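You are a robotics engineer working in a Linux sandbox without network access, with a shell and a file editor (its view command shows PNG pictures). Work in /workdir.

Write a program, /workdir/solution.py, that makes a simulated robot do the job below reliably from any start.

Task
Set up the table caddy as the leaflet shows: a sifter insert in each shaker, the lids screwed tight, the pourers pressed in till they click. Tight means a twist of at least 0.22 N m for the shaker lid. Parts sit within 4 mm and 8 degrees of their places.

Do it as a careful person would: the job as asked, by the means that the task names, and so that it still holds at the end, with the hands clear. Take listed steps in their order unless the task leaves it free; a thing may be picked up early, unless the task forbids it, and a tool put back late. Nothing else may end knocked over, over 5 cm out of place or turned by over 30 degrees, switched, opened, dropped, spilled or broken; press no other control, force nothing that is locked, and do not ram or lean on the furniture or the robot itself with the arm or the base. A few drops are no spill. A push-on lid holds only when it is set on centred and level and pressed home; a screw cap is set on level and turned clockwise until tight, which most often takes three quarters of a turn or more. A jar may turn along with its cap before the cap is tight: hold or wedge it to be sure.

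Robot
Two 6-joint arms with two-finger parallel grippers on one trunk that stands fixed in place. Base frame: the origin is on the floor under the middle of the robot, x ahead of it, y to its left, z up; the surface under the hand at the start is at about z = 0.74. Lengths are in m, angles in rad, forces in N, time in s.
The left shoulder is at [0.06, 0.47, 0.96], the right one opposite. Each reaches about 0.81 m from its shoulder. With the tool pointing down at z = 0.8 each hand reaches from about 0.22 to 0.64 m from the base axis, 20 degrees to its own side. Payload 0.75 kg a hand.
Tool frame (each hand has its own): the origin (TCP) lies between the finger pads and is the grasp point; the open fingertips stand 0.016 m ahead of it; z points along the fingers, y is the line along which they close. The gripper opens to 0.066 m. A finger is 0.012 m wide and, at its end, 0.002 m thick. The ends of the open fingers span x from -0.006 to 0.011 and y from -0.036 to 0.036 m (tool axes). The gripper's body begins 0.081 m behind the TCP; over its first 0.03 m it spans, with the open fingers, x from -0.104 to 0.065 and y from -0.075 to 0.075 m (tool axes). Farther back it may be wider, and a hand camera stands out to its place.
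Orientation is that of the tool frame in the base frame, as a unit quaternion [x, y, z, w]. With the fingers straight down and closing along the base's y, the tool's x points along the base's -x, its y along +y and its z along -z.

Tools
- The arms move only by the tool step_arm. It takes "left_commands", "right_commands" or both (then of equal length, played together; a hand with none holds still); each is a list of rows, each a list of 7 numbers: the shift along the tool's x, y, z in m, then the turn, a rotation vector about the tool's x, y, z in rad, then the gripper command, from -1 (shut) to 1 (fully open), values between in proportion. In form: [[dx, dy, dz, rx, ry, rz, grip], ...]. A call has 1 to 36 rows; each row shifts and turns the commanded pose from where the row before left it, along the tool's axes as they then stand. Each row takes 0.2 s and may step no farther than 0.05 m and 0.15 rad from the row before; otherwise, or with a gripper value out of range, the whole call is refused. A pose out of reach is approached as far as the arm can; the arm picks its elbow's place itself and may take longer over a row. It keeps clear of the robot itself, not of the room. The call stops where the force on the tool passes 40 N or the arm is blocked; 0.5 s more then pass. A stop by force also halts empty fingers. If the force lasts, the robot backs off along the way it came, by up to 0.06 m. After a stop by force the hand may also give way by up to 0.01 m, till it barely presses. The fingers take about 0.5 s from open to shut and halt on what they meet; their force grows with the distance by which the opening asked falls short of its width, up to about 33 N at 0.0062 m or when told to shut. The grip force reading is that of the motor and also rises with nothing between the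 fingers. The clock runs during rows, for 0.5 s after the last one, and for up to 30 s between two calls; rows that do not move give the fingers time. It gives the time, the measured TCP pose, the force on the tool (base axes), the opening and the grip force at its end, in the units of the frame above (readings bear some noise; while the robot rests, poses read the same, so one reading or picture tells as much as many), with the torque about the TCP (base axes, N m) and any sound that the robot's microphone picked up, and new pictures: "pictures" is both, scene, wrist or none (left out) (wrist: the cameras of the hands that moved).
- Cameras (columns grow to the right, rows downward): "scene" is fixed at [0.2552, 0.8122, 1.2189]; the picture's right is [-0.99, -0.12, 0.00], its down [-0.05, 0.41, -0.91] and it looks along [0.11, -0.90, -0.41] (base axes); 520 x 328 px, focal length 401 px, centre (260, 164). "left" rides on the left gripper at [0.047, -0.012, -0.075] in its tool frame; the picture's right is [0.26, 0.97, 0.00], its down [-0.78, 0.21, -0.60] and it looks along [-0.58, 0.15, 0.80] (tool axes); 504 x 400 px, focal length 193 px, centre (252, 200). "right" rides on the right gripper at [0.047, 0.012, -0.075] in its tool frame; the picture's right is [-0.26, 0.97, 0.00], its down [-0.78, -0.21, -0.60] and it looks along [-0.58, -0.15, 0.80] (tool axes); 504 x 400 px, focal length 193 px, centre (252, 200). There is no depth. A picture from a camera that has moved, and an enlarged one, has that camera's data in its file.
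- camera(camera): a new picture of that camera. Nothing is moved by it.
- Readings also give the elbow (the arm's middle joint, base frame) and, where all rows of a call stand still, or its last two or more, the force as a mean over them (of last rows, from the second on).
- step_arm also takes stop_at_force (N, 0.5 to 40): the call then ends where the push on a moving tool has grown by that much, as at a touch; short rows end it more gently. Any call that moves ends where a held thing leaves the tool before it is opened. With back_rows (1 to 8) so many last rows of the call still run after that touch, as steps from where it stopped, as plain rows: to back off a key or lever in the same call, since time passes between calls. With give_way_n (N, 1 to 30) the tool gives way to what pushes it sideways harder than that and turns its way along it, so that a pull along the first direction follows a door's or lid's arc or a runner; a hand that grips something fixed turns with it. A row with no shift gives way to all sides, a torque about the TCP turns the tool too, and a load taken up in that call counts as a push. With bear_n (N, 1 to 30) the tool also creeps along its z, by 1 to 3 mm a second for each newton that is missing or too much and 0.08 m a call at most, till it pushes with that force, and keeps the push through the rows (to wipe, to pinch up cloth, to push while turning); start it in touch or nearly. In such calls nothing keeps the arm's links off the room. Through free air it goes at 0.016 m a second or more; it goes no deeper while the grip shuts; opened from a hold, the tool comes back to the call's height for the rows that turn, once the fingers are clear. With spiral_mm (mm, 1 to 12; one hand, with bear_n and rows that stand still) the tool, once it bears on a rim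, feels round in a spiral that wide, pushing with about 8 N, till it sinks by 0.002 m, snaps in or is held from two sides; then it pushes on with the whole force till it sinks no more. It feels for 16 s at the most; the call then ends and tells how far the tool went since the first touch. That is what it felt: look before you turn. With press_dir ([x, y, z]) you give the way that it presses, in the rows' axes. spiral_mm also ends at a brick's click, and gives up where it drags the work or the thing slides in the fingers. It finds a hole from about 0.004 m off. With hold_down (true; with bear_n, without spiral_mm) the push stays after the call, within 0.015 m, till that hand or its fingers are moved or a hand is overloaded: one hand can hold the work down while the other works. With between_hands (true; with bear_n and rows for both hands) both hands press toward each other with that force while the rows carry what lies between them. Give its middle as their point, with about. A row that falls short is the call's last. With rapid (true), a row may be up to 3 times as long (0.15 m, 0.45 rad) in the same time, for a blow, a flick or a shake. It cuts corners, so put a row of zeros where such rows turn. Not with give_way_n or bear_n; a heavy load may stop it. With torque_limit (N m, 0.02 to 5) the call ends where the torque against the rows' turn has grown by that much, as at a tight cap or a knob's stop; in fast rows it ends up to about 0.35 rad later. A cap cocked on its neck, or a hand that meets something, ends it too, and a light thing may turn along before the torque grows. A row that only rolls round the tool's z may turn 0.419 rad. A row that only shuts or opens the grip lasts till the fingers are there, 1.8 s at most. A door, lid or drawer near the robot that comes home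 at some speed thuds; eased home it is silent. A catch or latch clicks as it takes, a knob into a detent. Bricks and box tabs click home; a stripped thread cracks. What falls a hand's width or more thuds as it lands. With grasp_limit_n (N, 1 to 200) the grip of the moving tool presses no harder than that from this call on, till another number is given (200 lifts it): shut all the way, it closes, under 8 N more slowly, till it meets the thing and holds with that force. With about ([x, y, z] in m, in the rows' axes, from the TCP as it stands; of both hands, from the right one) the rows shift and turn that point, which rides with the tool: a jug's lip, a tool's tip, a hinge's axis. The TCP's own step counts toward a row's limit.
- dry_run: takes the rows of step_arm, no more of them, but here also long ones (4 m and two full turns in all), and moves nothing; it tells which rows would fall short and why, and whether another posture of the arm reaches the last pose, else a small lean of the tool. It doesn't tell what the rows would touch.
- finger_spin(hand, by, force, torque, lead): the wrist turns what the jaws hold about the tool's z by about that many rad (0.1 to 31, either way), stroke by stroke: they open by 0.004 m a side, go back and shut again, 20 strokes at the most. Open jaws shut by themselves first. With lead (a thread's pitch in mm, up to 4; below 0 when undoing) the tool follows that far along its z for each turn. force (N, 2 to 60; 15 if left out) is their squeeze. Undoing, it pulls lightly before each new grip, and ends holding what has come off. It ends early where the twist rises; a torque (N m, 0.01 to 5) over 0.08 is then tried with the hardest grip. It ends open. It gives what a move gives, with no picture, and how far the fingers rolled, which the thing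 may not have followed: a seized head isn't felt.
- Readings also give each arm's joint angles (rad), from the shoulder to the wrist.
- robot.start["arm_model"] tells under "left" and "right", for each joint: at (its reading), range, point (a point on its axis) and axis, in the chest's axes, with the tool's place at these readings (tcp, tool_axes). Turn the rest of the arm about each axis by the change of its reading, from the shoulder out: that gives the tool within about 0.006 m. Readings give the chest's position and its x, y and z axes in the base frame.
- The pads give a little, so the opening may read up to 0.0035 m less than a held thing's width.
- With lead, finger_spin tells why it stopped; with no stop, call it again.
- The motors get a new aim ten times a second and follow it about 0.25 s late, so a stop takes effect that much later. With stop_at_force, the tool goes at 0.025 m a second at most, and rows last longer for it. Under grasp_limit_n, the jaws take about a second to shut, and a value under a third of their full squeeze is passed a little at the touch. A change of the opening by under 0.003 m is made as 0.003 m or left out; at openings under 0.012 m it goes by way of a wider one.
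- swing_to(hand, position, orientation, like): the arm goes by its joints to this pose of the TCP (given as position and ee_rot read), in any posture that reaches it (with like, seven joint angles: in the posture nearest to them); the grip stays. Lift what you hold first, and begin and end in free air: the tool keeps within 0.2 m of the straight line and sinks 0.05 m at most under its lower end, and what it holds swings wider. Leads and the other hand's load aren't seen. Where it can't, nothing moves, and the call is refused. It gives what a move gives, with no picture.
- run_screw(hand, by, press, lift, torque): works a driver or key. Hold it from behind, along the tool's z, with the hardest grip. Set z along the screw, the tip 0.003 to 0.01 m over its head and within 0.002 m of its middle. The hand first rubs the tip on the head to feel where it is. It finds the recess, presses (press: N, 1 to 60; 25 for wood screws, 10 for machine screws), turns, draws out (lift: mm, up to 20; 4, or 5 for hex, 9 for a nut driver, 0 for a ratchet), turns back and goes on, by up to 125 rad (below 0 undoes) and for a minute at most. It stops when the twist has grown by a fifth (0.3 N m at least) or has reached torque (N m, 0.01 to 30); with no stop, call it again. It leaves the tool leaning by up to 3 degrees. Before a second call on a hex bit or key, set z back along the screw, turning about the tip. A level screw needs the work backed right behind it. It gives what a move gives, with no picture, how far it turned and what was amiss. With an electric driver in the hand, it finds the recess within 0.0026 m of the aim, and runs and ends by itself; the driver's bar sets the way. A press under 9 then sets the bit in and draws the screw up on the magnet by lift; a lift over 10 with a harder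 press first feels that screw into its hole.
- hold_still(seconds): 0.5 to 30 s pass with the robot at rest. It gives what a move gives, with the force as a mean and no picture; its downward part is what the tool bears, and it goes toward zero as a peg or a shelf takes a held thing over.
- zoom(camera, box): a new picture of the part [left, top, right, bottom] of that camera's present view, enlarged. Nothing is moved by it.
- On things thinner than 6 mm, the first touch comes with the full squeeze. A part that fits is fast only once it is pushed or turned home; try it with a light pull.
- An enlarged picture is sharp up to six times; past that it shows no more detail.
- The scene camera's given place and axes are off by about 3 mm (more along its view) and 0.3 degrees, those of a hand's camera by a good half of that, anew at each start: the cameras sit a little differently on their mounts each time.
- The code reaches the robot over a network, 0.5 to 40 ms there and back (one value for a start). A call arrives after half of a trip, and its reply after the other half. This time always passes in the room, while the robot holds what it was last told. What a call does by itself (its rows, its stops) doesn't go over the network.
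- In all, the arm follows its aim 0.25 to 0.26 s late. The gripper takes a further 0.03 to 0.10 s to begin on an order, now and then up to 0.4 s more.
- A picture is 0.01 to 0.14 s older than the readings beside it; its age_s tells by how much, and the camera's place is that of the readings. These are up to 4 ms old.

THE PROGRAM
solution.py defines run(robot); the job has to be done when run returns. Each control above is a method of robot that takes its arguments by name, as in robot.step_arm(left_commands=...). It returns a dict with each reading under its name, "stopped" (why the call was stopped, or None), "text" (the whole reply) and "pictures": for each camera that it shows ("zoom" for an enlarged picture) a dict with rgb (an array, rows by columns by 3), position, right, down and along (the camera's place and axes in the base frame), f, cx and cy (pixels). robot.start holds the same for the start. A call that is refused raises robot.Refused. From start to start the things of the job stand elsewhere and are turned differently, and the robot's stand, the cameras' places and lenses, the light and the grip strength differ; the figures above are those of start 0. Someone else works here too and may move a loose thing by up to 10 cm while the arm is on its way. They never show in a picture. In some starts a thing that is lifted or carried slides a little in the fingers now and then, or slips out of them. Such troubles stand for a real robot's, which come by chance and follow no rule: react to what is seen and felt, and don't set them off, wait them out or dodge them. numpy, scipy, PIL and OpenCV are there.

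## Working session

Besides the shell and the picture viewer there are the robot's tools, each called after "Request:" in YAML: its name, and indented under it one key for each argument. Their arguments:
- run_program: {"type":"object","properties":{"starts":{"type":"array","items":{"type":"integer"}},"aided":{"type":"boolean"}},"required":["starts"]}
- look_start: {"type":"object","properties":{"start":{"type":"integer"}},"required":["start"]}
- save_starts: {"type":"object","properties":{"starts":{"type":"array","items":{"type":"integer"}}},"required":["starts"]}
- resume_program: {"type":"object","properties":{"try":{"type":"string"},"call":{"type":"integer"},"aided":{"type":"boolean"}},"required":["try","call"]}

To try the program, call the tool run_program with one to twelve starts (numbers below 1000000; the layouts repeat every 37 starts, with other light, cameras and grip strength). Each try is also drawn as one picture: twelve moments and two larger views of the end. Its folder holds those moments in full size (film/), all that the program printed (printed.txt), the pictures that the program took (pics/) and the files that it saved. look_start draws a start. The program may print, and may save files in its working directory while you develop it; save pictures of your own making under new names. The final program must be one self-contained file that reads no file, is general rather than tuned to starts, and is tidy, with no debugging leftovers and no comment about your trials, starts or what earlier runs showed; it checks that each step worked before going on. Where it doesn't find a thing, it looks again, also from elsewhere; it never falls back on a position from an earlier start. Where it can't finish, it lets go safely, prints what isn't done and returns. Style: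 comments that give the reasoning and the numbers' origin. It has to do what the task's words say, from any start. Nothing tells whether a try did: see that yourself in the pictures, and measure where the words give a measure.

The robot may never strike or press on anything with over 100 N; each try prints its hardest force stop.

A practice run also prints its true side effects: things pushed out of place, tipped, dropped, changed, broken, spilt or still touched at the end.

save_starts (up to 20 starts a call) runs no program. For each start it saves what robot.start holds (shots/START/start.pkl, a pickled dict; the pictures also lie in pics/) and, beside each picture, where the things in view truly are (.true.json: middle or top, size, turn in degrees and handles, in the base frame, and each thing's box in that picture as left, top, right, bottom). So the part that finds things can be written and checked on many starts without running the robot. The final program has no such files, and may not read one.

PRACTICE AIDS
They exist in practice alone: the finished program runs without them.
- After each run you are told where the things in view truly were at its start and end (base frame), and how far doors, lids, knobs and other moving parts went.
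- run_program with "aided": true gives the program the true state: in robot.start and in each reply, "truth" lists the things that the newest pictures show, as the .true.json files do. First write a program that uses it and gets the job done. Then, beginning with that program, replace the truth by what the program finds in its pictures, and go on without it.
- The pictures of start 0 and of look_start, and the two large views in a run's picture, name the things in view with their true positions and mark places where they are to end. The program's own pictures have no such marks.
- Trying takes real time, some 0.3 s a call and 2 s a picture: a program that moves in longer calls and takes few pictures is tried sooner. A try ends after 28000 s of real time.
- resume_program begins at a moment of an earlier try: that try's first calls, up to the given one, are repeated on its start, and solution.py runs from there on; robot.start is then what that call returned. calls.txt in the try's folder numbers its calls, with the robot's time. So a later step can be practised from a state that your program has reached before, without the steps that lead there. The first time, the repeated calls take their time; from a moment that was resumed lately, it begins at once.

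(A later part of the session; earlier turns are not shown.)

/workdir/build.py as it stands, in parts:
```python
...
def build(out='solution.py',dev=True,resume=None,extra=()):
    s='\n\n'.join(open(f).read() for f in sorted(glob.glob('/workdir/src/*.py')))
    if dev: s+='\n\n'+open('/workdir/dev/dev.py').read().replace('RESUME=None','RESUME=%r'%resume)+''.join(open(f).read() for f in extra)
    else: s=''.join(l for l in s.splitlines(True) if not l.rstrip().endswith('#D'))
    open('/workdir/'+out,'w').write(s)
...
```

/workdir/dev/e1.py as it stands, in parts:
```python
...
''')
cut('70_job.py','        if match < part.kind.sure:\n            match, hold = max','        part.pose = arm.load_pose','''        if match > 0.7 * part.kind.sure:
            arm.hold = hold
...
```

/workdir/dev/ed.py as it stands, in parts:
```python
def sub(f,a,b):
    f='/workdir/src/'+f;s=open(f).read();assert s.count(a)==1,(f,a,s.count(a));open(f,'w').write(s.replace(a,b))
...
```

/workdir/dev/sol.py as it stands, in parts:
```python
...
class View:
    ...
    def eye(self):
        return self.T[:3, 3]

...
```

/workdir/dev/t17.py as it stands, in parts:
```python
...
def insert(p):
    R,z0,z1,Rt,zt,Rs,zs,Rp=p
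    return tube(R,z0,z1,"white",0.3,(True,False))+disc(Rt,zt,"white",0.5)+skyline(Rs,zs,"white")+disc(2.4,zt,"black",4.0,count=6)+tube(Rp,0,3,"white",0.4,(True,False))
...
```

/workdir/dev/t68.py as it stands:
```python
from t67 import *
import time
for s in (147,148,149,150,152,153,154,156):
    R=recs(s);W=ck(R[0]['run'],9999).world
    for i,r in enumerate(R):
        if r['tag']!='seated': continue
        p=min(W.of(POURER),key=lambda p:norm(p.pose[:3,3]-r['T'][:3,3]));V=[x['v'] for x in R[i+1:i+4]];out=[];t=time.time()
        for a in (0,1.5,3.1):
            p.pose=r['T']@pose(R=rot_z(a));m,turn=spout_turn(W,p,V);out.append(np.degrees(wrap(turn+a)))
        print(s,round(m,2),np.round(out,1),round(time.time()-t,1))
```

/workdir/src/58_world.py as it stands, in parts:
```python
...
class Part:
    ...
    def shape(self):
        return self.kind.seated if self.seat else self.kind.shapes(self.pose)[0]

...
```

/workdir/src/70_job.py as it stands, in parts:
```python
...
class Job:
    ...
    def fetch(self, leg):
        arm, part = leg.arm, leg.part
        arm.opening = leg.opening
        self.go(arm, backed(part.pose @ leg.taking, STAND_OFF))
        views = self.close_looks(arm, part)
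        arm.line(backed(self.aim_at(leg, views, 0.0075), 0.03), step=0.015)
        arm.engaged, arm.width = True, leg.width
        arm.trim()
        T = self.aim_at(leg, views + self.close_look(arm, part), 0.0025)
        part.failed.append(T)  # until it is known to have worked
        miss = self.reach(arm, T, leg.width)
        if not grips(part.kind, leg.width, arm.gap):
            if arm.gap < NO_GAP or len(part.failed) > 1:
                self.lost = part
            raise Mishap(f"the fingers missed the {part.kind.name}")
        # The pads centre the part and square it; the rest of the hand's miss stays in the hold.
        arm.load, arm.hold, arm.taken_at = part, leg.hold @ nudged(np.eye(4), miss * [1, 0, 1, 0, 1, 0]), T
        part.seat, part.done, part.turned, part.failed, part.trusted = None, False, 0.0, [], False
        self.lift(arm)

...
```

```bash
cd /workdir && cat src/10_geometry.py; sed -n 1,273p src/64_planning.py
```

```text
import copy
import functools
import itertools

import cv2
import numpy as np
from scipy.sparse.csgraph import dijkstra
from scipy.spatial.transform import Rotation

# ---------------------------------------------------------------- geometry
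# A pose is a 4 x 4 matrix in the base frame. Lengths are in m, angles in rad.

UP = np.array([0.0, 0.0, 1.0])
DOWN = np.diag([-1.0, 1.0, -1.0])  # fingers down, closing along the base's y


def rot_about(axis, a):
    """Turns about the x, y or z axis, for one angle or for many."""
    i, j = (axis + 1) % 3, (axis + 2) % 3
    R = np.zeros(np.shape(a) + (3, 3))
    R[..., axis, axis], R[..., j, i] = 1, np.sin(a)
    R[..., i, i] = R[..., j, j] = np.cos(a)
    R[..., i, j] = -R[..., j, i]
    return R


rot_x, rot_y, rot_z = (functools.partial(rot_about, axis) for axis in range(3))


def rot(vector):
    return cv2.Rodrigues(np.array(vector, float))[0]


def rotvec(R):
    return Rotation.from_matrix(R).as_rotvec()


def pose(p=(0, 0, 0), R=None):
    T = np.zeros(np.shape(p)[:-1] + (4, 4))
    T[..., :3, :3], T[..., :3, 3], T[..., 3, 3] = np.eye(3) if R is None else R, p, 1
    return T


def inv(T):
    return pose(-T[:3, :3].T @ T[:3, 3], T[:3, :3].T)


def apply(T, points):
    return np.asarray(points) @ T[:3, :3].T + T[:3, 3]


def shifted(T, by):
    return pose(T[:3, 3] + by, T[:3, :3])


def nudged(T, twist):
    """T shifted by twist[:3] and turned about its origin by twist[3:], in base axes."""
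    return pose(T[:3, 3] + twist[:3], rot(twist[3:]) @ T[:3, :3])


def between(A, B):
    """The twist that nudges A into B."""
    return np.r_[B[:3, 3] - A[:3, 3], rotvec(B[:3, :3] @ A[:3, :3].T)]


def norm(v):
    return np.linalg.norm(v, axis=-1)


def unit(v):
    return v / (norm(v)[..., None] + 1e-12)


def wrap(a, period=2 * np.pi):
    return (a + period / 2) % period - period / 2


def heading(v):
    return np.arctan2(v[1], v[0])


def compass(a):
    return np.array([np.cos(a), np.sin(a), 0.0])


def tool_axes(yaw, lean=0.0, towards=0.0):
    """Fingers down and turned by yaw, their tips then swung by lean towards a heading."""
    return rot(compass(towards - np.pi / 2) * lean) @ rot_z(yaw) @ DOWN


def grid(*axes):
    return np.stack(np.meshgrid(*axes, indexing="ij"), -1).reshape(-1, len(axes))


def span(half, step):
    """Evenly spaced values from -half to half, zero among them."""
    n = int(round(half / step))
    return np.arange(-n, n + 1) * step


def robust_fit(residual, sigma, scale, x=None, rounds=4):
    """Gauss-Newton with Cauchy weights; the unknowns are held near zero by their sigma.

    Returns the unknowns, the last residuals and the unknowns' covariance."""
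    sigma = np.asarray(sigma, float)
    u = np.zeros(len(sigma)) if x is None else x / sigma
    r = residual(u * sigma)
    J = np.array([(residual((u + 1e-3 * e) * sigma) - r) / 1e-3 for e in np.eye(len(u))]).T
    for _ in range(rounds):
        w = 1 / (scale ** 2 + r ** 2)
        H = (J.T * w) @ J + np.eye(len(u))
        u = u - np.linalg.solve(H, J.T @ (w * r) + u)
        r = residual(u * sigma)
    return u * sigma, r, np.linalg.inv(H) * np.outer(sigma, sigma)
# ---------------------------------------------------------------- planning
REGRASP = 3.0  # the cost of setting a part down on its way, to take it again
# How the open hand may come to a part: how far out of square, how much wider than usual, and the cost.
# Only a lying bottle is taken out of square, by two sides; it rolls as the pads close.
APPROACHES = np.array([(0, 0, 0), (0, -0.007, 3), (0.35, 0.01, 2), (-0.35, 0.01, 2)])
LID_OPENING = 0.056  # the lid is 0.046 wide


def free_spots(heights, radius, count):
    """Places on the board with nothing within a radius: roomy ones, and spread all over it."""
    clear = (abs(heights.plain - BOARD_Z) < 0.001).reshape(MAP_SHAPE)
    room = cv2.distanceTransform(clear.astype(np.uint8), cv2.DIST_L2, 5) * MAP_STEP
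    places = level(MAP_CORNER + (np.argwhere(room > radius) + 0.5) * MAP_STEP, BOARD_Z)
    room, apart, spots = room[room > radius], np.full(len(places), 0.1), []
    while len(spots) < count and apart.max(initial=0) > 0.03:
        spots.append(places[(apart * np.minimum(room, 0.07) * (apart > 0.03)).argmax()])
        apart = np.minimum(apart, norm(places - spots[-1]))
    return np.array(spots).reshape(-1, 3)


def put_downs(world, heights, kind, stance=None):
    """Poses in which a part can wait, upright unless a stance is given. Small parts can also wait on
    the caddy, which often takes up all the room that both hands reach."""
    pockets = [world.caddy @ pose([*PLACES[k.name][:2], -POCKET_DEPTH]) for k in CRUETS if world.is_free(k.name)]
    upright, more = stance is None, []
    if kind is CARD and upright:  # from corner to corner of a pocket, leaning on its rim
        poses = [T @ pose(R=R @ rot_z(np.pi / 4) @ rot_x(0.19)) for T in pockets for R in turned(2 * np.pi, 4)]
        return np.reshape(poses, (-1, 4, 4))
    if kind is POT and upright:
        more = pockets
    if kind in (LID, INSERT) and upright:  # where the walls between the pockets meet the back wall
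        more = [world.caddy @ pose([x, 0.06, 0]) for x in (-0.07, 0, 0.07)]
    stance = turned(kind.period, 1 + 3 * (kind in BOTTLES) + 5 * (kind is POURER)) if upright else stance
    spots = free_spots(heights, norm(kind.hull[:, :2]).max() + 0.005, 40 if len(stance) == 1 else 20)
    poses = np.vstack([resting(kind, R, spots) for R in stance])
    poses = poses[[past_edge(world.board, BOARD_SIZE, apply(T, kind.hull)).max() < -0.006 for T in poses]]
    more = np.reshape(more, (-1, 4, 4))
    return np.vstack([poses[heights.room(poses, kind.body, -0.002) > 1],
                      more[heights.room(more, kind.body, -POCKET_DEPTH - 0.002) > 1]])


def shunned(tools, failed):
    """The cost of coming with the hand turned much as it was when something went wrong."""
    return sum(3 * np.exp(-norm(tools[..., :3, :3] - T[:3, :3]).sum(-1)) for T in failed)


class Leg:
    """One carry: this arm takes the part by a grasp and brings it to a seat, or to a pose on the board."""

    def __init__(self, cost, part, arm, hold, approach, width, goal, seat):
        self.cost, self.part, self.arm, self.hold, self.width = cost, part, arm, hold, width
        self.goal, self.seat = goal, seat
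        self.taking = pose(R=rot_z(approach[0])) @ hold  # the tool in the part's frame before the pads square it
        self.opening = opening_for(width + approach[1])


class Planner:
    """Finds the cheapest way for a part to a seat, with up to two stops on the way."""

    def __init__(self, world, arms):
        self.world, self.arms, self.known = world, arms, {}

    def remember(self, key, compute):
            self.known[key] = compute()

    def taking(self, part):
        """For each arm and grasp: its cost, and the turn and the approach that have this cost."""
        def compute():
            heights, grasps = self.world.heights(part, *(part.seat.under if part.seat else [])), GRASPS[part.kind]
            cost = []
            for roll, wider, extra in APPROACHES[:4 if part.kind in BOTTLES and abs(part.pose[2, 2]) < 0.6 else 2]:
                T = part.pose @ pose(R=rot_z(roll))
                some, tools = grasp_efforts(self.arms, heights, part.kind, T[None], wider=wider)[0], T @ grasps.poses
                some[:, (grasps.width != 0.045) & (roll != 0)] = np.inf
                lever = norm((backed(tools, -PAD)[..., :3, 3] - apply(T, 0.85 * part.kind.middle))[..., :2])
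                extra += 8 * (lever > 0.047)  # a cruet that lies would pivot about its neck
                cost.append(some + extra + shunned(tools, part.failed))
            cost = np.array(cost)
            return cost.min((0, 3)) + grasps.cost, cost.min(0).argmin(-1), APPROACHES[cost.min(3).argmin(0)]
        return self.remember(part, compute)

    def seat_efforts(self, seat, heights, turn=np.eye(4)):
        """The hand needs room at the seat, and also while the part is tipped on its way in."""
        cost = grasp_efforts(self.arms, heights, seat.kind, (seat.pose @ turn)[None])[0]
        for a, arm in enumerate(self.arms):
            T = tipped(seat, arm, rise=-EASING[seat.kind][3]) @ turn
            cost[a] = np.maximum(cost[a], grasp_efforts([arm], heights, seat.kind, T[None], backs=(0,))[0, 0])
        grasps = GRASPS[seat.kind]
        return cost + grasps.seat_cost[:, None] + shunned(seat.pose @ turn @ grasps.poses, seat.failed)

    def seating(self, seat, *others, gone=None):
        """As it will be once the seats `others` are filled, and the part `gone` is in the hand."""
        def compute():
            extra = [Part(s.kind, s.pose) for s in others]
            self.world.parts += extra
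            heights = self.world.heights(gone, *seat.under)
            del self.world.parts[len(self.world.parts) - len(extra):]
            return cheapest(self.seat_efforts(seat, heights))
        return self.remember((seat, others, gone), compute)

    def least(self, seat, *others):
        return (self.seating(seat, *others)[0] + GRASPS[seat.kind].cost).min()

    def stops(self, part, seats):
        """Poses to set a part down at, the seat of each if any, and their grasps' costs and turns."""
        kind, lying = part.kind, bool(abs(part.pose[2, 2]) < 0.6)
        leaning = bool(kind in (LID, INSERT) and part.pose[2, 2] < 0.8)
        rolled = bool(lying and kind.period == np.pi / 2 and abs(part.pose[2, :2]).min() > 0.4)

        def compute():
            heights, poses = self.world.heights(), []
            # A lying part may first have to be turned round, to be taken from its top end.
            # A flat one that leans far may be let go tilted, to rock back onto its foot.
            for stance in ([None] + lying * [[R @ rot_z(np.pi / 4 * rolled) for R in tilted(np.pi / 2, 12)]]
                           + leaning * [tilted(0.6, 6)]):
                poses += list(put_downs(self.world, heights, kind, stance))
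            stops, cost = [(T, None) for T in poses], grasp_efforts(self.arms, heights, kind, np.reshape(poses, (-1, 4, 4)))
            for seat in seats if kind is POURER else []:  # it can wait loosely in any cruet, turned any way
                heights, turns = self.world.heights(*seat.under), [pose(R=R) for R in turned(2 * np.pi, 12)]
                stops += [(seat.pose @ turn, seat) for turn in turns]
                cost = np.vstack([cost, [self.seat_efforts(seat, heights, turn) for turn in turns]])
            return stops, *cheapest(cost)
        return self.remember((id(GRASPS[kind]), lying, rolled, leaning), compute)

    def first_leg(self, part, seat, seats):
        """The first carry of the best way, with the whole way's cost; None if there is none."""
        grasps = GRASPS[part.kind]
        take, take_turn, approach = self.taking(part)
        put, put_turn = self.seating(seat, gone=part if norm(part.middle - seat.mouth[:3, 3]) < 0.2 else None)

        def leg(costs, turns, goal, to):
            a, g = np.unravel_index(costs.argmin(), costs.shape)
            hold = grasps.poses[g, take_turn[a, g]]
            # The part's frame is turned by one of its equal turns, so that the hold stays the same.
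            return Leg(costs[a, g], part, self.arms[a], hold, approach[a, g], grasps.width[g],
                       goal @ grasps.poses[g, turns[a, g]] @ inv(hold), to)

        best = leg(take + put, put_turn, seat.pose, seat)
        if best.cost > REGRASP + 0.3 and np.isfinite(take.min() + put.min()):
            stops, cost, turn = self.stops(part, seats)
            if stops:
                onward = (cost + grasps.cost + put).min((1, 2)) + REGRASP
                if ((take + cost).min((1, 2)) + onward).min() > 4 * REGRASP:
                    onward = np.minimum(onward, (cost + grasps.cost + (cost + onward[:, None, None]).min(0)).min((1, 2)) + REGRASP)
                total = take + cost + onward[:, None, None]
                k = total.min((1, 2)).argmin()
                best = min(best, leg(total[k], turn[k], *stops[k]), key=lambda leg: leg.cost)
        return best if np.isfinite(best.cost) else None

    def next_leg(self, pairs):
        """Of these (part, seat) pairs, the one to go on with: a cheap one, and before all one whose
        seat would be hard to get at once the others are filled. The pourers begin far from the tray,
        so that one can be handed over in a nearer cruet."""
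        seats = list(dict.fromkeys(seat for _, seat in pairs))
        empty = [s for s in seats if s.occupant is None]
        legs = []
        for part, seat in pairs:
            leg = self.first_leg(part, seat, empty) if seat.occupant in (None, part) else None
            if leg:
                now, last = self.least(seat), self.least(seat, *(s for s in empty if s is not seat))
                far = norm((seat.mouth - self.world.tray)[:2, 3]) * (seat.kind is POURER)
                legs.append((min(leg.cost, 8) - 2 * min(last - now, 8) - 100 * far - 50 * bool(part.seat), leg))
        return min(legs, key=lambda pair: pair[0], default=(0, None))[1]


# How a part is eased in: it is tipped, its lowest point dips into the mouth, slides to the
# mouth's wall, which centres it, and then it is set upright. The numbers are the distance of
# that point from the axis, the angle, how far inside the wall it dips, how deep, how far it is
# pushed past the wall, and how deep it is set upright. A lid goes over its neck, so its lowest
# point starts outside. A shaker rocks in its pocket, so its neck gives way to an insert.
# A pourer's plug tapers, so it goes straight in.
EASING = {**dict.fromkeys(SHAKERS, (0.030, 0.15, 0.003, 0.003, 0.002, 0.006)),
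          **dict.fromkeys(CRUETS, (0.030, 0.12, 0.003, 0.003, 0.002, 0.006)),
          POT: (0.015, 0.2, 0.003, 0.003, 0.002, 0.006), INSERT: (0.015, 0.27, 0.0035, 0.0035, 0.004, 0.004),
          LID: (0.020, 0.2, -0.002, 0.006, 0.0015, 0.009), CARD: (0.028, 0.25, 0.006, 0.008, 0.002, 0.008),
          POURER: (0.008, 0, -0.0007, 0.003, 0, 0.005)}


def low_side(seat, arm):
    """A part is tipped towards the shoulder, since a soft arm that presses down drifts the other
    way; a bottle over its nearest corner, the card over its nearer end."""
    mouth = seat.mouth
    turn = heading(arm.shoulder - mouth[:3, 3]) - heading(mouth[:, 0])
    if seat.kind.period == np.pi / 2:
        turn -= wrap(turn - np.pi / 4, np.pi / 2)
    elif seat.kind is CARD:
        turn -= wrap(turn, np.pi)
    return compass(heading(mouth[:, 0]) + turn)


def tipped(seat, arm, share=1.0, slide=0.0, rise=0.0, mouth=None):
    """The part's pose over its seat, tipped by a share of its angle, then slid and raised."""
    reach, angle = EASING[seat.kind][:2]
    mouth, side = seat.mouth if mouth is None else mouth, low_side(seat, arm)
    low = mouth[:3, 3] + side * reach
    return pose(low + side * slide + UP * rise, rot(np.cross(UP, side) * angle * share)) @ pose(-low) @ mouth


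def twist_plan(world, arms, lid):
    """The arm and the run of tool poses, clockwise from above, for the strokes that turn a lid.
    A long run needs few strokes, and an upright hand turns by its wrist alone."""
    heights, best = world.heights(lid, *lid.seat.under), (np.inf, None, None)
    for arm, holds in itertools.product(arms, GRASPS[LID].poses[:, ::-1]):
        tools = lid.pose @ holds
        cost = effort(arm, heights, tools, LID_OPENING)
        cost[~(norm(arm.inverse(tools) - arm.inverse(np.roll(tools, 1, 0))) < 1)] = np.inf  # the wrist's range ends there
        entry = effort(arm, heights, tools, LID_OPENING, (0.02, 0.045, STAND_OFF))
        for first, count in itertools.product(range(len(tools)), range(3, 11)):
            run = (first + np.arange(count)) % len(tools)
            total = cost[run].max() + entry[run].max() / 2 + 16 / (count - 1) + 2 * (1 + tools[0, 2, 2]) + holds[0, 2, 0] / 2
            if total < best[0]:
                best = total, arm, holds[run]
    return best[1:]


def spout_plan(world, arms, pourer, angle):
    """The arm, and the run of tool poses, for turning a pourer where it sits."""
    grasps, poses = GRASPS[POURER], pourer.pose @ pose(R=rot_z(np.linspace(0, angle, 3)))
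    cost = grasp_efforts(arms, world.heights(pourer, *pourer.seat.under), POURER, poses).max(0)[..., 0]
    cost += grasps.cost + grasps.seat_cost
    a, g = np.unravel_index(cost.argmin(), cost.shape)
    return arms[a] if np.isfinite(cost[a, g]) else None, poses @ grasps.poses[g, 0]


def seats_cost(world, arms, caddy):
    """What the empty seats will cost, each in its turn, with the caddy at this pose."""
    model, costs = World(world.board, caddy), []
    model.leaflet = world.leaflet
    for seats, real_seats in zip(model.steps, world.steps):
        costs += [Planner(model, arms).least(seat) for seat, real in zip(seats, real_seats) if not real.filled]
        for seat in seats:
            model.parts.append(Part(seat.kind, seat.pose))
            model.parts[-1].seat = seat
    return np.minimum(costs, 30)


def wall_grasp(world, arms, shift):
    """The cost, arm, tool pose and width for sliding the caddy by a wall between two empty pockets.
    The pull should pass near its middle, or it turns."""
    heights, best = world.heights(caddy_top=-POCKET_DEPTH), (np.inf, None, None, 0)
    for one, other in itertools.combinations([k.name for k in BOTTLES if world.is_free(k.name)], 2):
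        a, b = (apply(world.caddy, [*PLACES[name][:2], -0.009]) for name in (one, other))
        if norm(b - a) < 0.075:
            tools = np.array([pose((a + b) / 2) @ grasp(0, heading(b - a) + side * np.pi / 2, lean)
                              for side in (1, -1) for lean in span(0.6, 0.15)])
            lever = abs(np.cross((a + b) / 2 - world.caddy[:3, 3], unit(shift))[2])
            for arm in arms:
                cost = 60 * lever + 3 * (1 + tools[:, 2, 2]) + np.maximum(
                    *(effort(arm, heights, pose(by) @ tools, 0.04, (0, 0.03, STAND_OFF)) for by in (0 * shift, shift)))
                best = min(best, (cost.min(), arm, tools[cost.argmin()], norm(b - a) - PLACES[one][2]), key=lambda g: g[0])
    return best


def slide_plan(world, arms):
    """At the board's far edge some seats are out of easy reach. Returns the shift that helps most,
    and the grasp for it; or None. The caddy stays within 0.038 m of where it stood."""
    now = seats_cost(world, arms, world.caddy)
    if now.max(initial=0) < 6:
        return None
    heights, best, plan = world.heights(caddy_top=BOARD_Z - CADDY_Z), now.sum() - 4, None
    foot = level(rectangle(0, 0, *CADDY_SIZE, 0.008)[0][:, :2], BOARD_Z - CADDY_Z + 0.003)
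    for far, way in grid([0.025, 0.038], np.pi + span(1.2, 0.4)):
        shift = (world.first_caddy - world.caddy)[:3, 3] + far * compass(way)
        path = pose(np.outer(np.linspace(0.2, 1, 9), shift)) @ world.caddy
        if norm(shift) > 0.012 and heights.room(path, foot).min() > 0:
            cost, *hold = wall_grasp(world, arms, shift)
            if np.isfinite(cost):
                cost = cost / 2 + seats_cost(world, arms, path[-1]).sum()
                if cost < best:
                    best, plan = cost, (shift, *hold)
    return plan
```

```bash
cd /workdir && export OMP_NUM_THREADS=1 OPENBLAS_NUM_THREADS=1 && cat > /tmp/e.py <<'EOF'
import sys; sys.path.insert(0,'/workdir/dev')
from ed import *
sub('10_geometry.py','''    T = np.zeros(np.shape(p)[:-1] + (4, 4))
    T[..., :3, :3], T[..., :3, 3], T[..., 3, 3] = np.eye(3) if R is None else R, p, 1
''','''    R = np.eye(3) if R is None else R
    T = np.zeros(np.broadcast_shapes(np.shape(p)[:-1], np.shape(R)[:-2]) + (4, 4))
    T[..., :3, :3], T[..., :3, 3], T[..., 3, 3] = R, p, 1
''')
sub('70_job.py','''        part.seat, part.done, part.turned, part.failed, part.trusted = None, False, 0.0, [], False
''','''        part.seat, part.done, part.finished, part.trusted = None, False, False, False
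        part.turned, part.strokes, part.failed = 0.0, 0, []
''')
EOF
python3 /tmp/e.py && python3 build.py && sed -n 1,170p src/58_world.py && cd dev && sed -i 's/^import time/import time,sol\nsol.note=lambda *a:print("   ",*[np.round(x,2) if not isinstance(x,str) else x for x in a])/' t68.py && python3 t68.py
```

```text
# ---------------------------------------------------------------- what stands where
TRAY_Z, TRAY_SIZE = 0.758, np.array([0.13, 0.195])
POCKET_DEPTH = 0.020
HOLDERS = {CARD: grid([-0.04, 0.04], [-0.011, 0.011], [0.012]), POURER: level(ring(0.012, 8), 0.018)}  # on the tray
MAP_CORNER, MAP_STEP, MAP_SHAPE = np.array([0.0, -0.9]), 0.003, (360, 600)
MARGINS = (0.002, 0.005, 0.010, 0.020)  # room kept to the side, from the least to the wanted


def past_edge(T, size, points):
    """How far points lie outside a level oblong; below zero within it."""
    return (abs(apply(inv(T), points)[..., :2]) - size / 2).max(-1)


class Part:
    """A part of the job. `seat` is the place that it sits in; it is `done` once it stays there."""

    def __init__(self, kind, T):
        self.kind, self.pose, self.seat, self.done = kind, T, None, False
        # A lid is then turned till it is tight, and a pourer till it points the right way.
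        self.turned, self.strokes, self.finished = 0.0, 0, False
        self.failed = []  # tool poses at which taking it has gone wrong
        self.trusted = False  # whether a search has shown it where a close look did not

    @property
    def middle(self):
        return apply(self.pose, self.kind.middle)

    @property
    def shape(self):
        return self.kind.seated if self.seat else self.kind.shapes(self.pose)[0]

    @property
    def solids(self):
        return [apply(self.pose, s) for s in self.kind.solids]


class Seat:
    """A place that takes a part: a pocket of the caddy, or the top of what sits in the seat `below`."""

    def __init__(self, world, kind, below=None):
        self.world, self.kind, self.below = world, kind, below
        self.failed = []  # tool poses at which a part did not go in
        # How far the part's foot goes down past the mouth. A lid comes onto the insert's flange.
        self.depth = {INSERT: 0.0074, LID: 0.0106, POURER: 0.0178}.get(kind, POCKET_DEPTH)
        if below is None:
            self.name, self.local = kind.name, pose([*PLACES[kind.name][:2], 0])
        else:
            self.name, self.local = below.name, shifted(below.local, UP * (below.kind.height - below.depth))

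    @property
    def mouth(self):
        """The part's pose as its foot is about to go in."""
        return self.world.caddy @ self.local

    @property
    def pose(self):
        return shifted(self.mouth, -UP * self.depth)

    @property
    def occupant(self):
        return next((p for p in self.world.parts if p.seat is self), None)

    @property
    def under(self):
        return [] if self.below is None else [self.below.occupant] + self.below.under

    @property
    def filled(self):
        return self.occupant is not None and self.occupant.done

    @property
    def finished(self):
        return self.filled and (self.kind not in (LID, POURER) or self.occupant.finished)


class Heights:
    """How high the things reach over each spot of the table, widened by each of the MARGINS."""

    def __init__(self, solids, sill):
        self.sill = sill
        heights = np.zeros(MAP_SHAPE, np.float32)
        for corners in sorted(solids, key=lambda s: s[:, 2].max()):
            cells = np.round(((corners[:, :2] - MAP_CORNER) / MAP_STEP - 0.5) * 16).astype(np.int32)
            cv2.fillConvexPoly(heights, cv2.convexHull(cells[:, ::-1].copy()), float(corners[:, 2].max()), shift=4)
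        self.plain = heights.ravel()
        self.wide = []
        for margin in MARGINS:  # filling has already added half a cell
            n = int(margin / MAP_STEP)
            disc = norm(grid(span(n, 1), span(n, 1))) <= n + 0.3
            self.wide.append(cv2.dilate(heights, disc.reshape(2 * n + 1, -1).astype(np.uint8)).ravel())

    @staticmethod
    def cells(x, y):
        i = np.clip((x - MAP_CORNER[0]) / MAP_STEP, 0, MAP_SHAPE[0] - 1).astype(np.int32)
        j = np.clip((y - MAP_CORNER[1]) / MAP_STEP, 0, MAP_SHAPE[1] - 1).astype(np.int32)
        return i * MAP_SHAPE[1] + j

    def room(self, poses, points, spare=0.0):
        """How many of the MARGINS a body keeps at each pose; `spare` is its room beneath."""
        points = np.float32(np.c_[points, np.ones(len(points))].T)
        kept = np.zeros(len(poses), int)
        for k in range(0, len(poses), 1000):
            x, y, z = (np.float32(poses[k:k + 1000, axis]) @ points for axis in range(3))
            z[(y < self.sill) & (abs(z - 1.017) < 0.035)] = 0  # the window's sill juts out of the wall
            cells, z = self.cells(x, y), z - np.float32(spare)
            kept[k:k + 1000] = sum((wide.take(cells) < z).all(1) for wide in self.wide)
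        return kept


class World:
    """Poses of the board's top, the caddy, the tray and the leaflet; and the parts."""

    def __init__(self, board, caddy):
        self.board, self.caddy = board, caddy
        self.tray = self.leaflet = None
        self.first_caddy = caddy
        self.holders, self.parts = [], []  # holders: (kind, the pose of a part that stands in it)
        self.doubts = []  # blocks in which a lost part may stand
        shakers, cruets = ([Seat(self, kind) for kind in kinds] for kinds in (SHAKERS, CRUETS))
        inserts = [Seat(self, INSERT, seat) for seat in shakers]
        # The leaflet's steps, in its order.
        self.steps = [shakers, inserts, [Seat(self, LID, seat) for seat in inserts], [Seat(self, POT)],
                      [Seat(self, CARD)], cruets, [Seat(self, POURER, seat) for seat in cruets]]

    def move_caddy(self, T):
        """It stays level on the board, and takes its parts along."""
        T = flat_pose(*T[:2, 3], heading(T[:, 0]), CADDY_Z)
        for part in self.parts:
            if self.on_caddy(part.pose):
                part.pose = T @ inv(self.caddy) @ part.pose
        self.caddy = T

    def on_caddy(self, T):
        return past_edge(self.caddy, CADDY_SIZE, T[:3, 3]) < -0.003

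    def of(self, *kinds):
        return [p for p in self.parts if p.kind in kinds]

    @property
    def lacking(self):
        return [kind for kind, count in WANTED.items() if len(self.of(kind)) < count]

    def is_free(self, name):
        return not any(p.seat and p.seat.name == name for p in self.parts)

    def caddy_solid(self, top=0.0):
        return apply(self.caddy, grid([-0.145, 0.145], [-0.08, 0.08], [BOARD_Z - CADDY_Z, top]))

    def pockets(self):
        """Which cells of a map of heights lie in the caddy's pockets."""
        return Heights([apply(self.caddy, level(rectangle(*place, 0.005)[0][:, :2], 0)) for place in PLACES.values()], 0).plain > 0

    def furniture(self):
        """The room's measures are counted from the board's middle, as pictures of it give them."""
        solids = [apply(self.board, s) for s in (
            grid([-0.21, 1], [-1, 1], [TABLE_Z - BOARD_Z]),
            grid([-0.16, 0.16], [-0.44, 0.44], [0]),
            grid([-1, 1], [-1, -0.6], [2]),  # the wall
            grid([0.05, 0.35], [0.54, 0.85], [0.06]))]  # the towel
        solids.append(grid([0, 0.13], [-0.3, 0.3], [2]))  # the robot's own trunk
        if self.tray is not None:
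            solids.append(apply(self.tray, grid(*np.outer(TRAY_SIZE / 2, [-1, 1]), [0])))
        if self.leaflet is not None:  # as steps, and as a block over its stand
            solids += [apply(self.leaflet, grid([x - 0.005, 0.22], [-0.212, 0.212], [1.73 * x + 0.003]))
                       for x in np.arange(1, 31) / 200]
        return solids + [apply(T, HOLDERS[kind]) for kind, T in self.holders] + self.doubts

    def heights(self, *without, caddy_top=0.0):
        return Heights(self.furniture() + [self.caddy_solid(caddy_top)]
                       + [s for p in self.parts if p not in without for s in p.solids], self.board[1, 3] - 0.545)
    votes 2.86 0.7 0.7 0.7
    votes -83.08 0.7 0.66 0.69
    votes 177.62 0.71 0.66 0.71
147 0.62 [1.7 1.7 0.7] 0.1
    votes 11.46 0.64 0.64 0.63
    votes -94.54 0.65 0.59 0.63
    votes 174.75 0.63 0.59 0.62
147 0.64 [-1.7 -1.9 -2. ] 0.1
    votes -11.46 0.68 0.67 0.66
    votes -106.0 0.68 0.61 0.64
    votes 160.43 0.65 0.58 0.63
147 0.66 [-5.  -7.  -7.1] 0.1
    votes -5.73 0.69 0.69 0.65
    votes -97.4 0.68 0.64 0.66
    votes 169.02 0.69 0.62 0.68
148 0.67 [-3.1 -5.8 -4.2] 0.1
    votes -8.59 0.66 0.66 0.63
    votes -106.0 0.62 0.58 0.6
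    votes 154.7 0.63 0.57 0.61
148 0.6 [ -5.1  -6.4 -27. ] 0.1
    votes 17.19 0.71 0.7 0.68
    votes -68.75 0.72 0.64 0.68
    votes -177.62 0.71 0.66 0.69
148 0.69 [6.6 6.6 6.3] 0.1
    votes -2.86 0.69 0.69 0.66
    votes -77.35 0.68 0.66 0.66
    votes -180.48 0.68 0.65 0.68
149 0.59 [-1.3 -1.1 -1.3] 0.1
    votes 2.86 0.68 0.68 0.69
    votes 20.05 0.68 0.65 0.68
    votes -14.32 0.68 0.67 0.69
149 0.62 [ -1.3 111.4 162.1] 0.1
    votes 20.05 0.63 0.62 0.61
    votes -65.89 0.62 0.59 0.6
    votes -157.56 0.63 0.59 0.62
149 0.56 [2.5 2.8 2. ] 0.1
    votes 8.59 0.67 0.67 0.64
    votes -77.35 0.66 0.62 0.64
    votes -169.02 0.66 0.59 0.66
150 0.64 [5.1 1.  9.9] 0.1
    votes -11.46 0.68 0.67 0.66
    votes -97.4 0.68 0.64 0.67
    votes -157.56 0.67 0.64 0.66
150 0.65 [3.3 5.  8.5] 0.1
    votes 0.0 0.68 0.68 0.68
    votes -22.92 0.69 0.64 0.69
    votes -120.32 0.71 0.64 0.7
150 0.62 [ 0.9 54.2 51.2] 0.1
    votes -2.86 0.66 0.66 0.65
    votes -88.81 0.66 0.58 0.65
    votes 180.48 0.66 0.59 0.66
152 0.66 [-0.4 -0.2  0.1] 0.1
    votes -14.32 0.65 0.65 0.64
    votes -100.27 0.66 0.6 0.65
    votes 166.16 0.67 0.63 0.64
152 0.64 [-7.9 -7.  -7.9] 0.1
    votes -2.86 0.6 0.6 0.59
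    votes -83.08 0.6 0.56 0.59
    votes 166.16 0.61 0.57 0.61
152 0.57 [-1.6 -1.5 -2. ] 0.1
    votes -8.59 0.68 0.68 0.64
    votes -94.54 0.68 0.61 0.64
    votes 169.02 0.68 0.64 0.68
153 0.65 [ 0.1 -0.  -0.2] 0.1
    votes 5.73 0.67 0.67 0.64
    votes -97.4 0.67 0.61 0.66
    votes 174.75 0.67 0.6 0.67
153 0.68 [-1.7 -2.9 -2.9] 0.1
    votes -2.86 0.69 0.69 0.67
    votes -88.81 0.68 0.62 0.67
    votes -163.29 0.68 0.61 0.68
153 0.68 [-2.2 -2.3 -0.3] 0.1
    votes 8.59 0.65 0.65 0.63
    votes -88.81 0.65 0.62 0.63
    votes -169.02 0.65 0.62 0.64
154 0.65 [-0.3 -4.2 -0.4] 0.1
    votes -8.59 0.63 0.63 0.61
    votes -97.4 0.64 0.6 0.63
    votes 166.16 0.6 0.57 0.6
154 0.66 [-10.6 -11.  -10.7] 0.1
    votes 11.46 0.71 0.7 0.7
    votes -2.86 0.7 0.7 0.71
    votes -166.16 0.72 0.64 0.7
154 0.68 [-1.5 74.3 -1.5] 0.1
    votes 2.86 0.66 0.66 0.65
    votes 2.86 0.62 0.62 0.63
    votes -174.75 0.67 0.61 0.66
156 0.65 [ 0.8 82.4  0.3] 0.1
    votes -11.46 0.68 0.67 0.66
    votes -97.4 0.68 0.64 0.65
    votes 169.02 0.68 0.63 0.65
156 0.62 [-7.7 -8.5 -6.8] 0.1
    votes -5.73 0.69 0.69 0.68
    votes -74.48 0.7 0.66 0.68
    votes -171.89 0.69 0.67 0.69
156 0.69 [2.3 3.5 3.2] 0.1
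```

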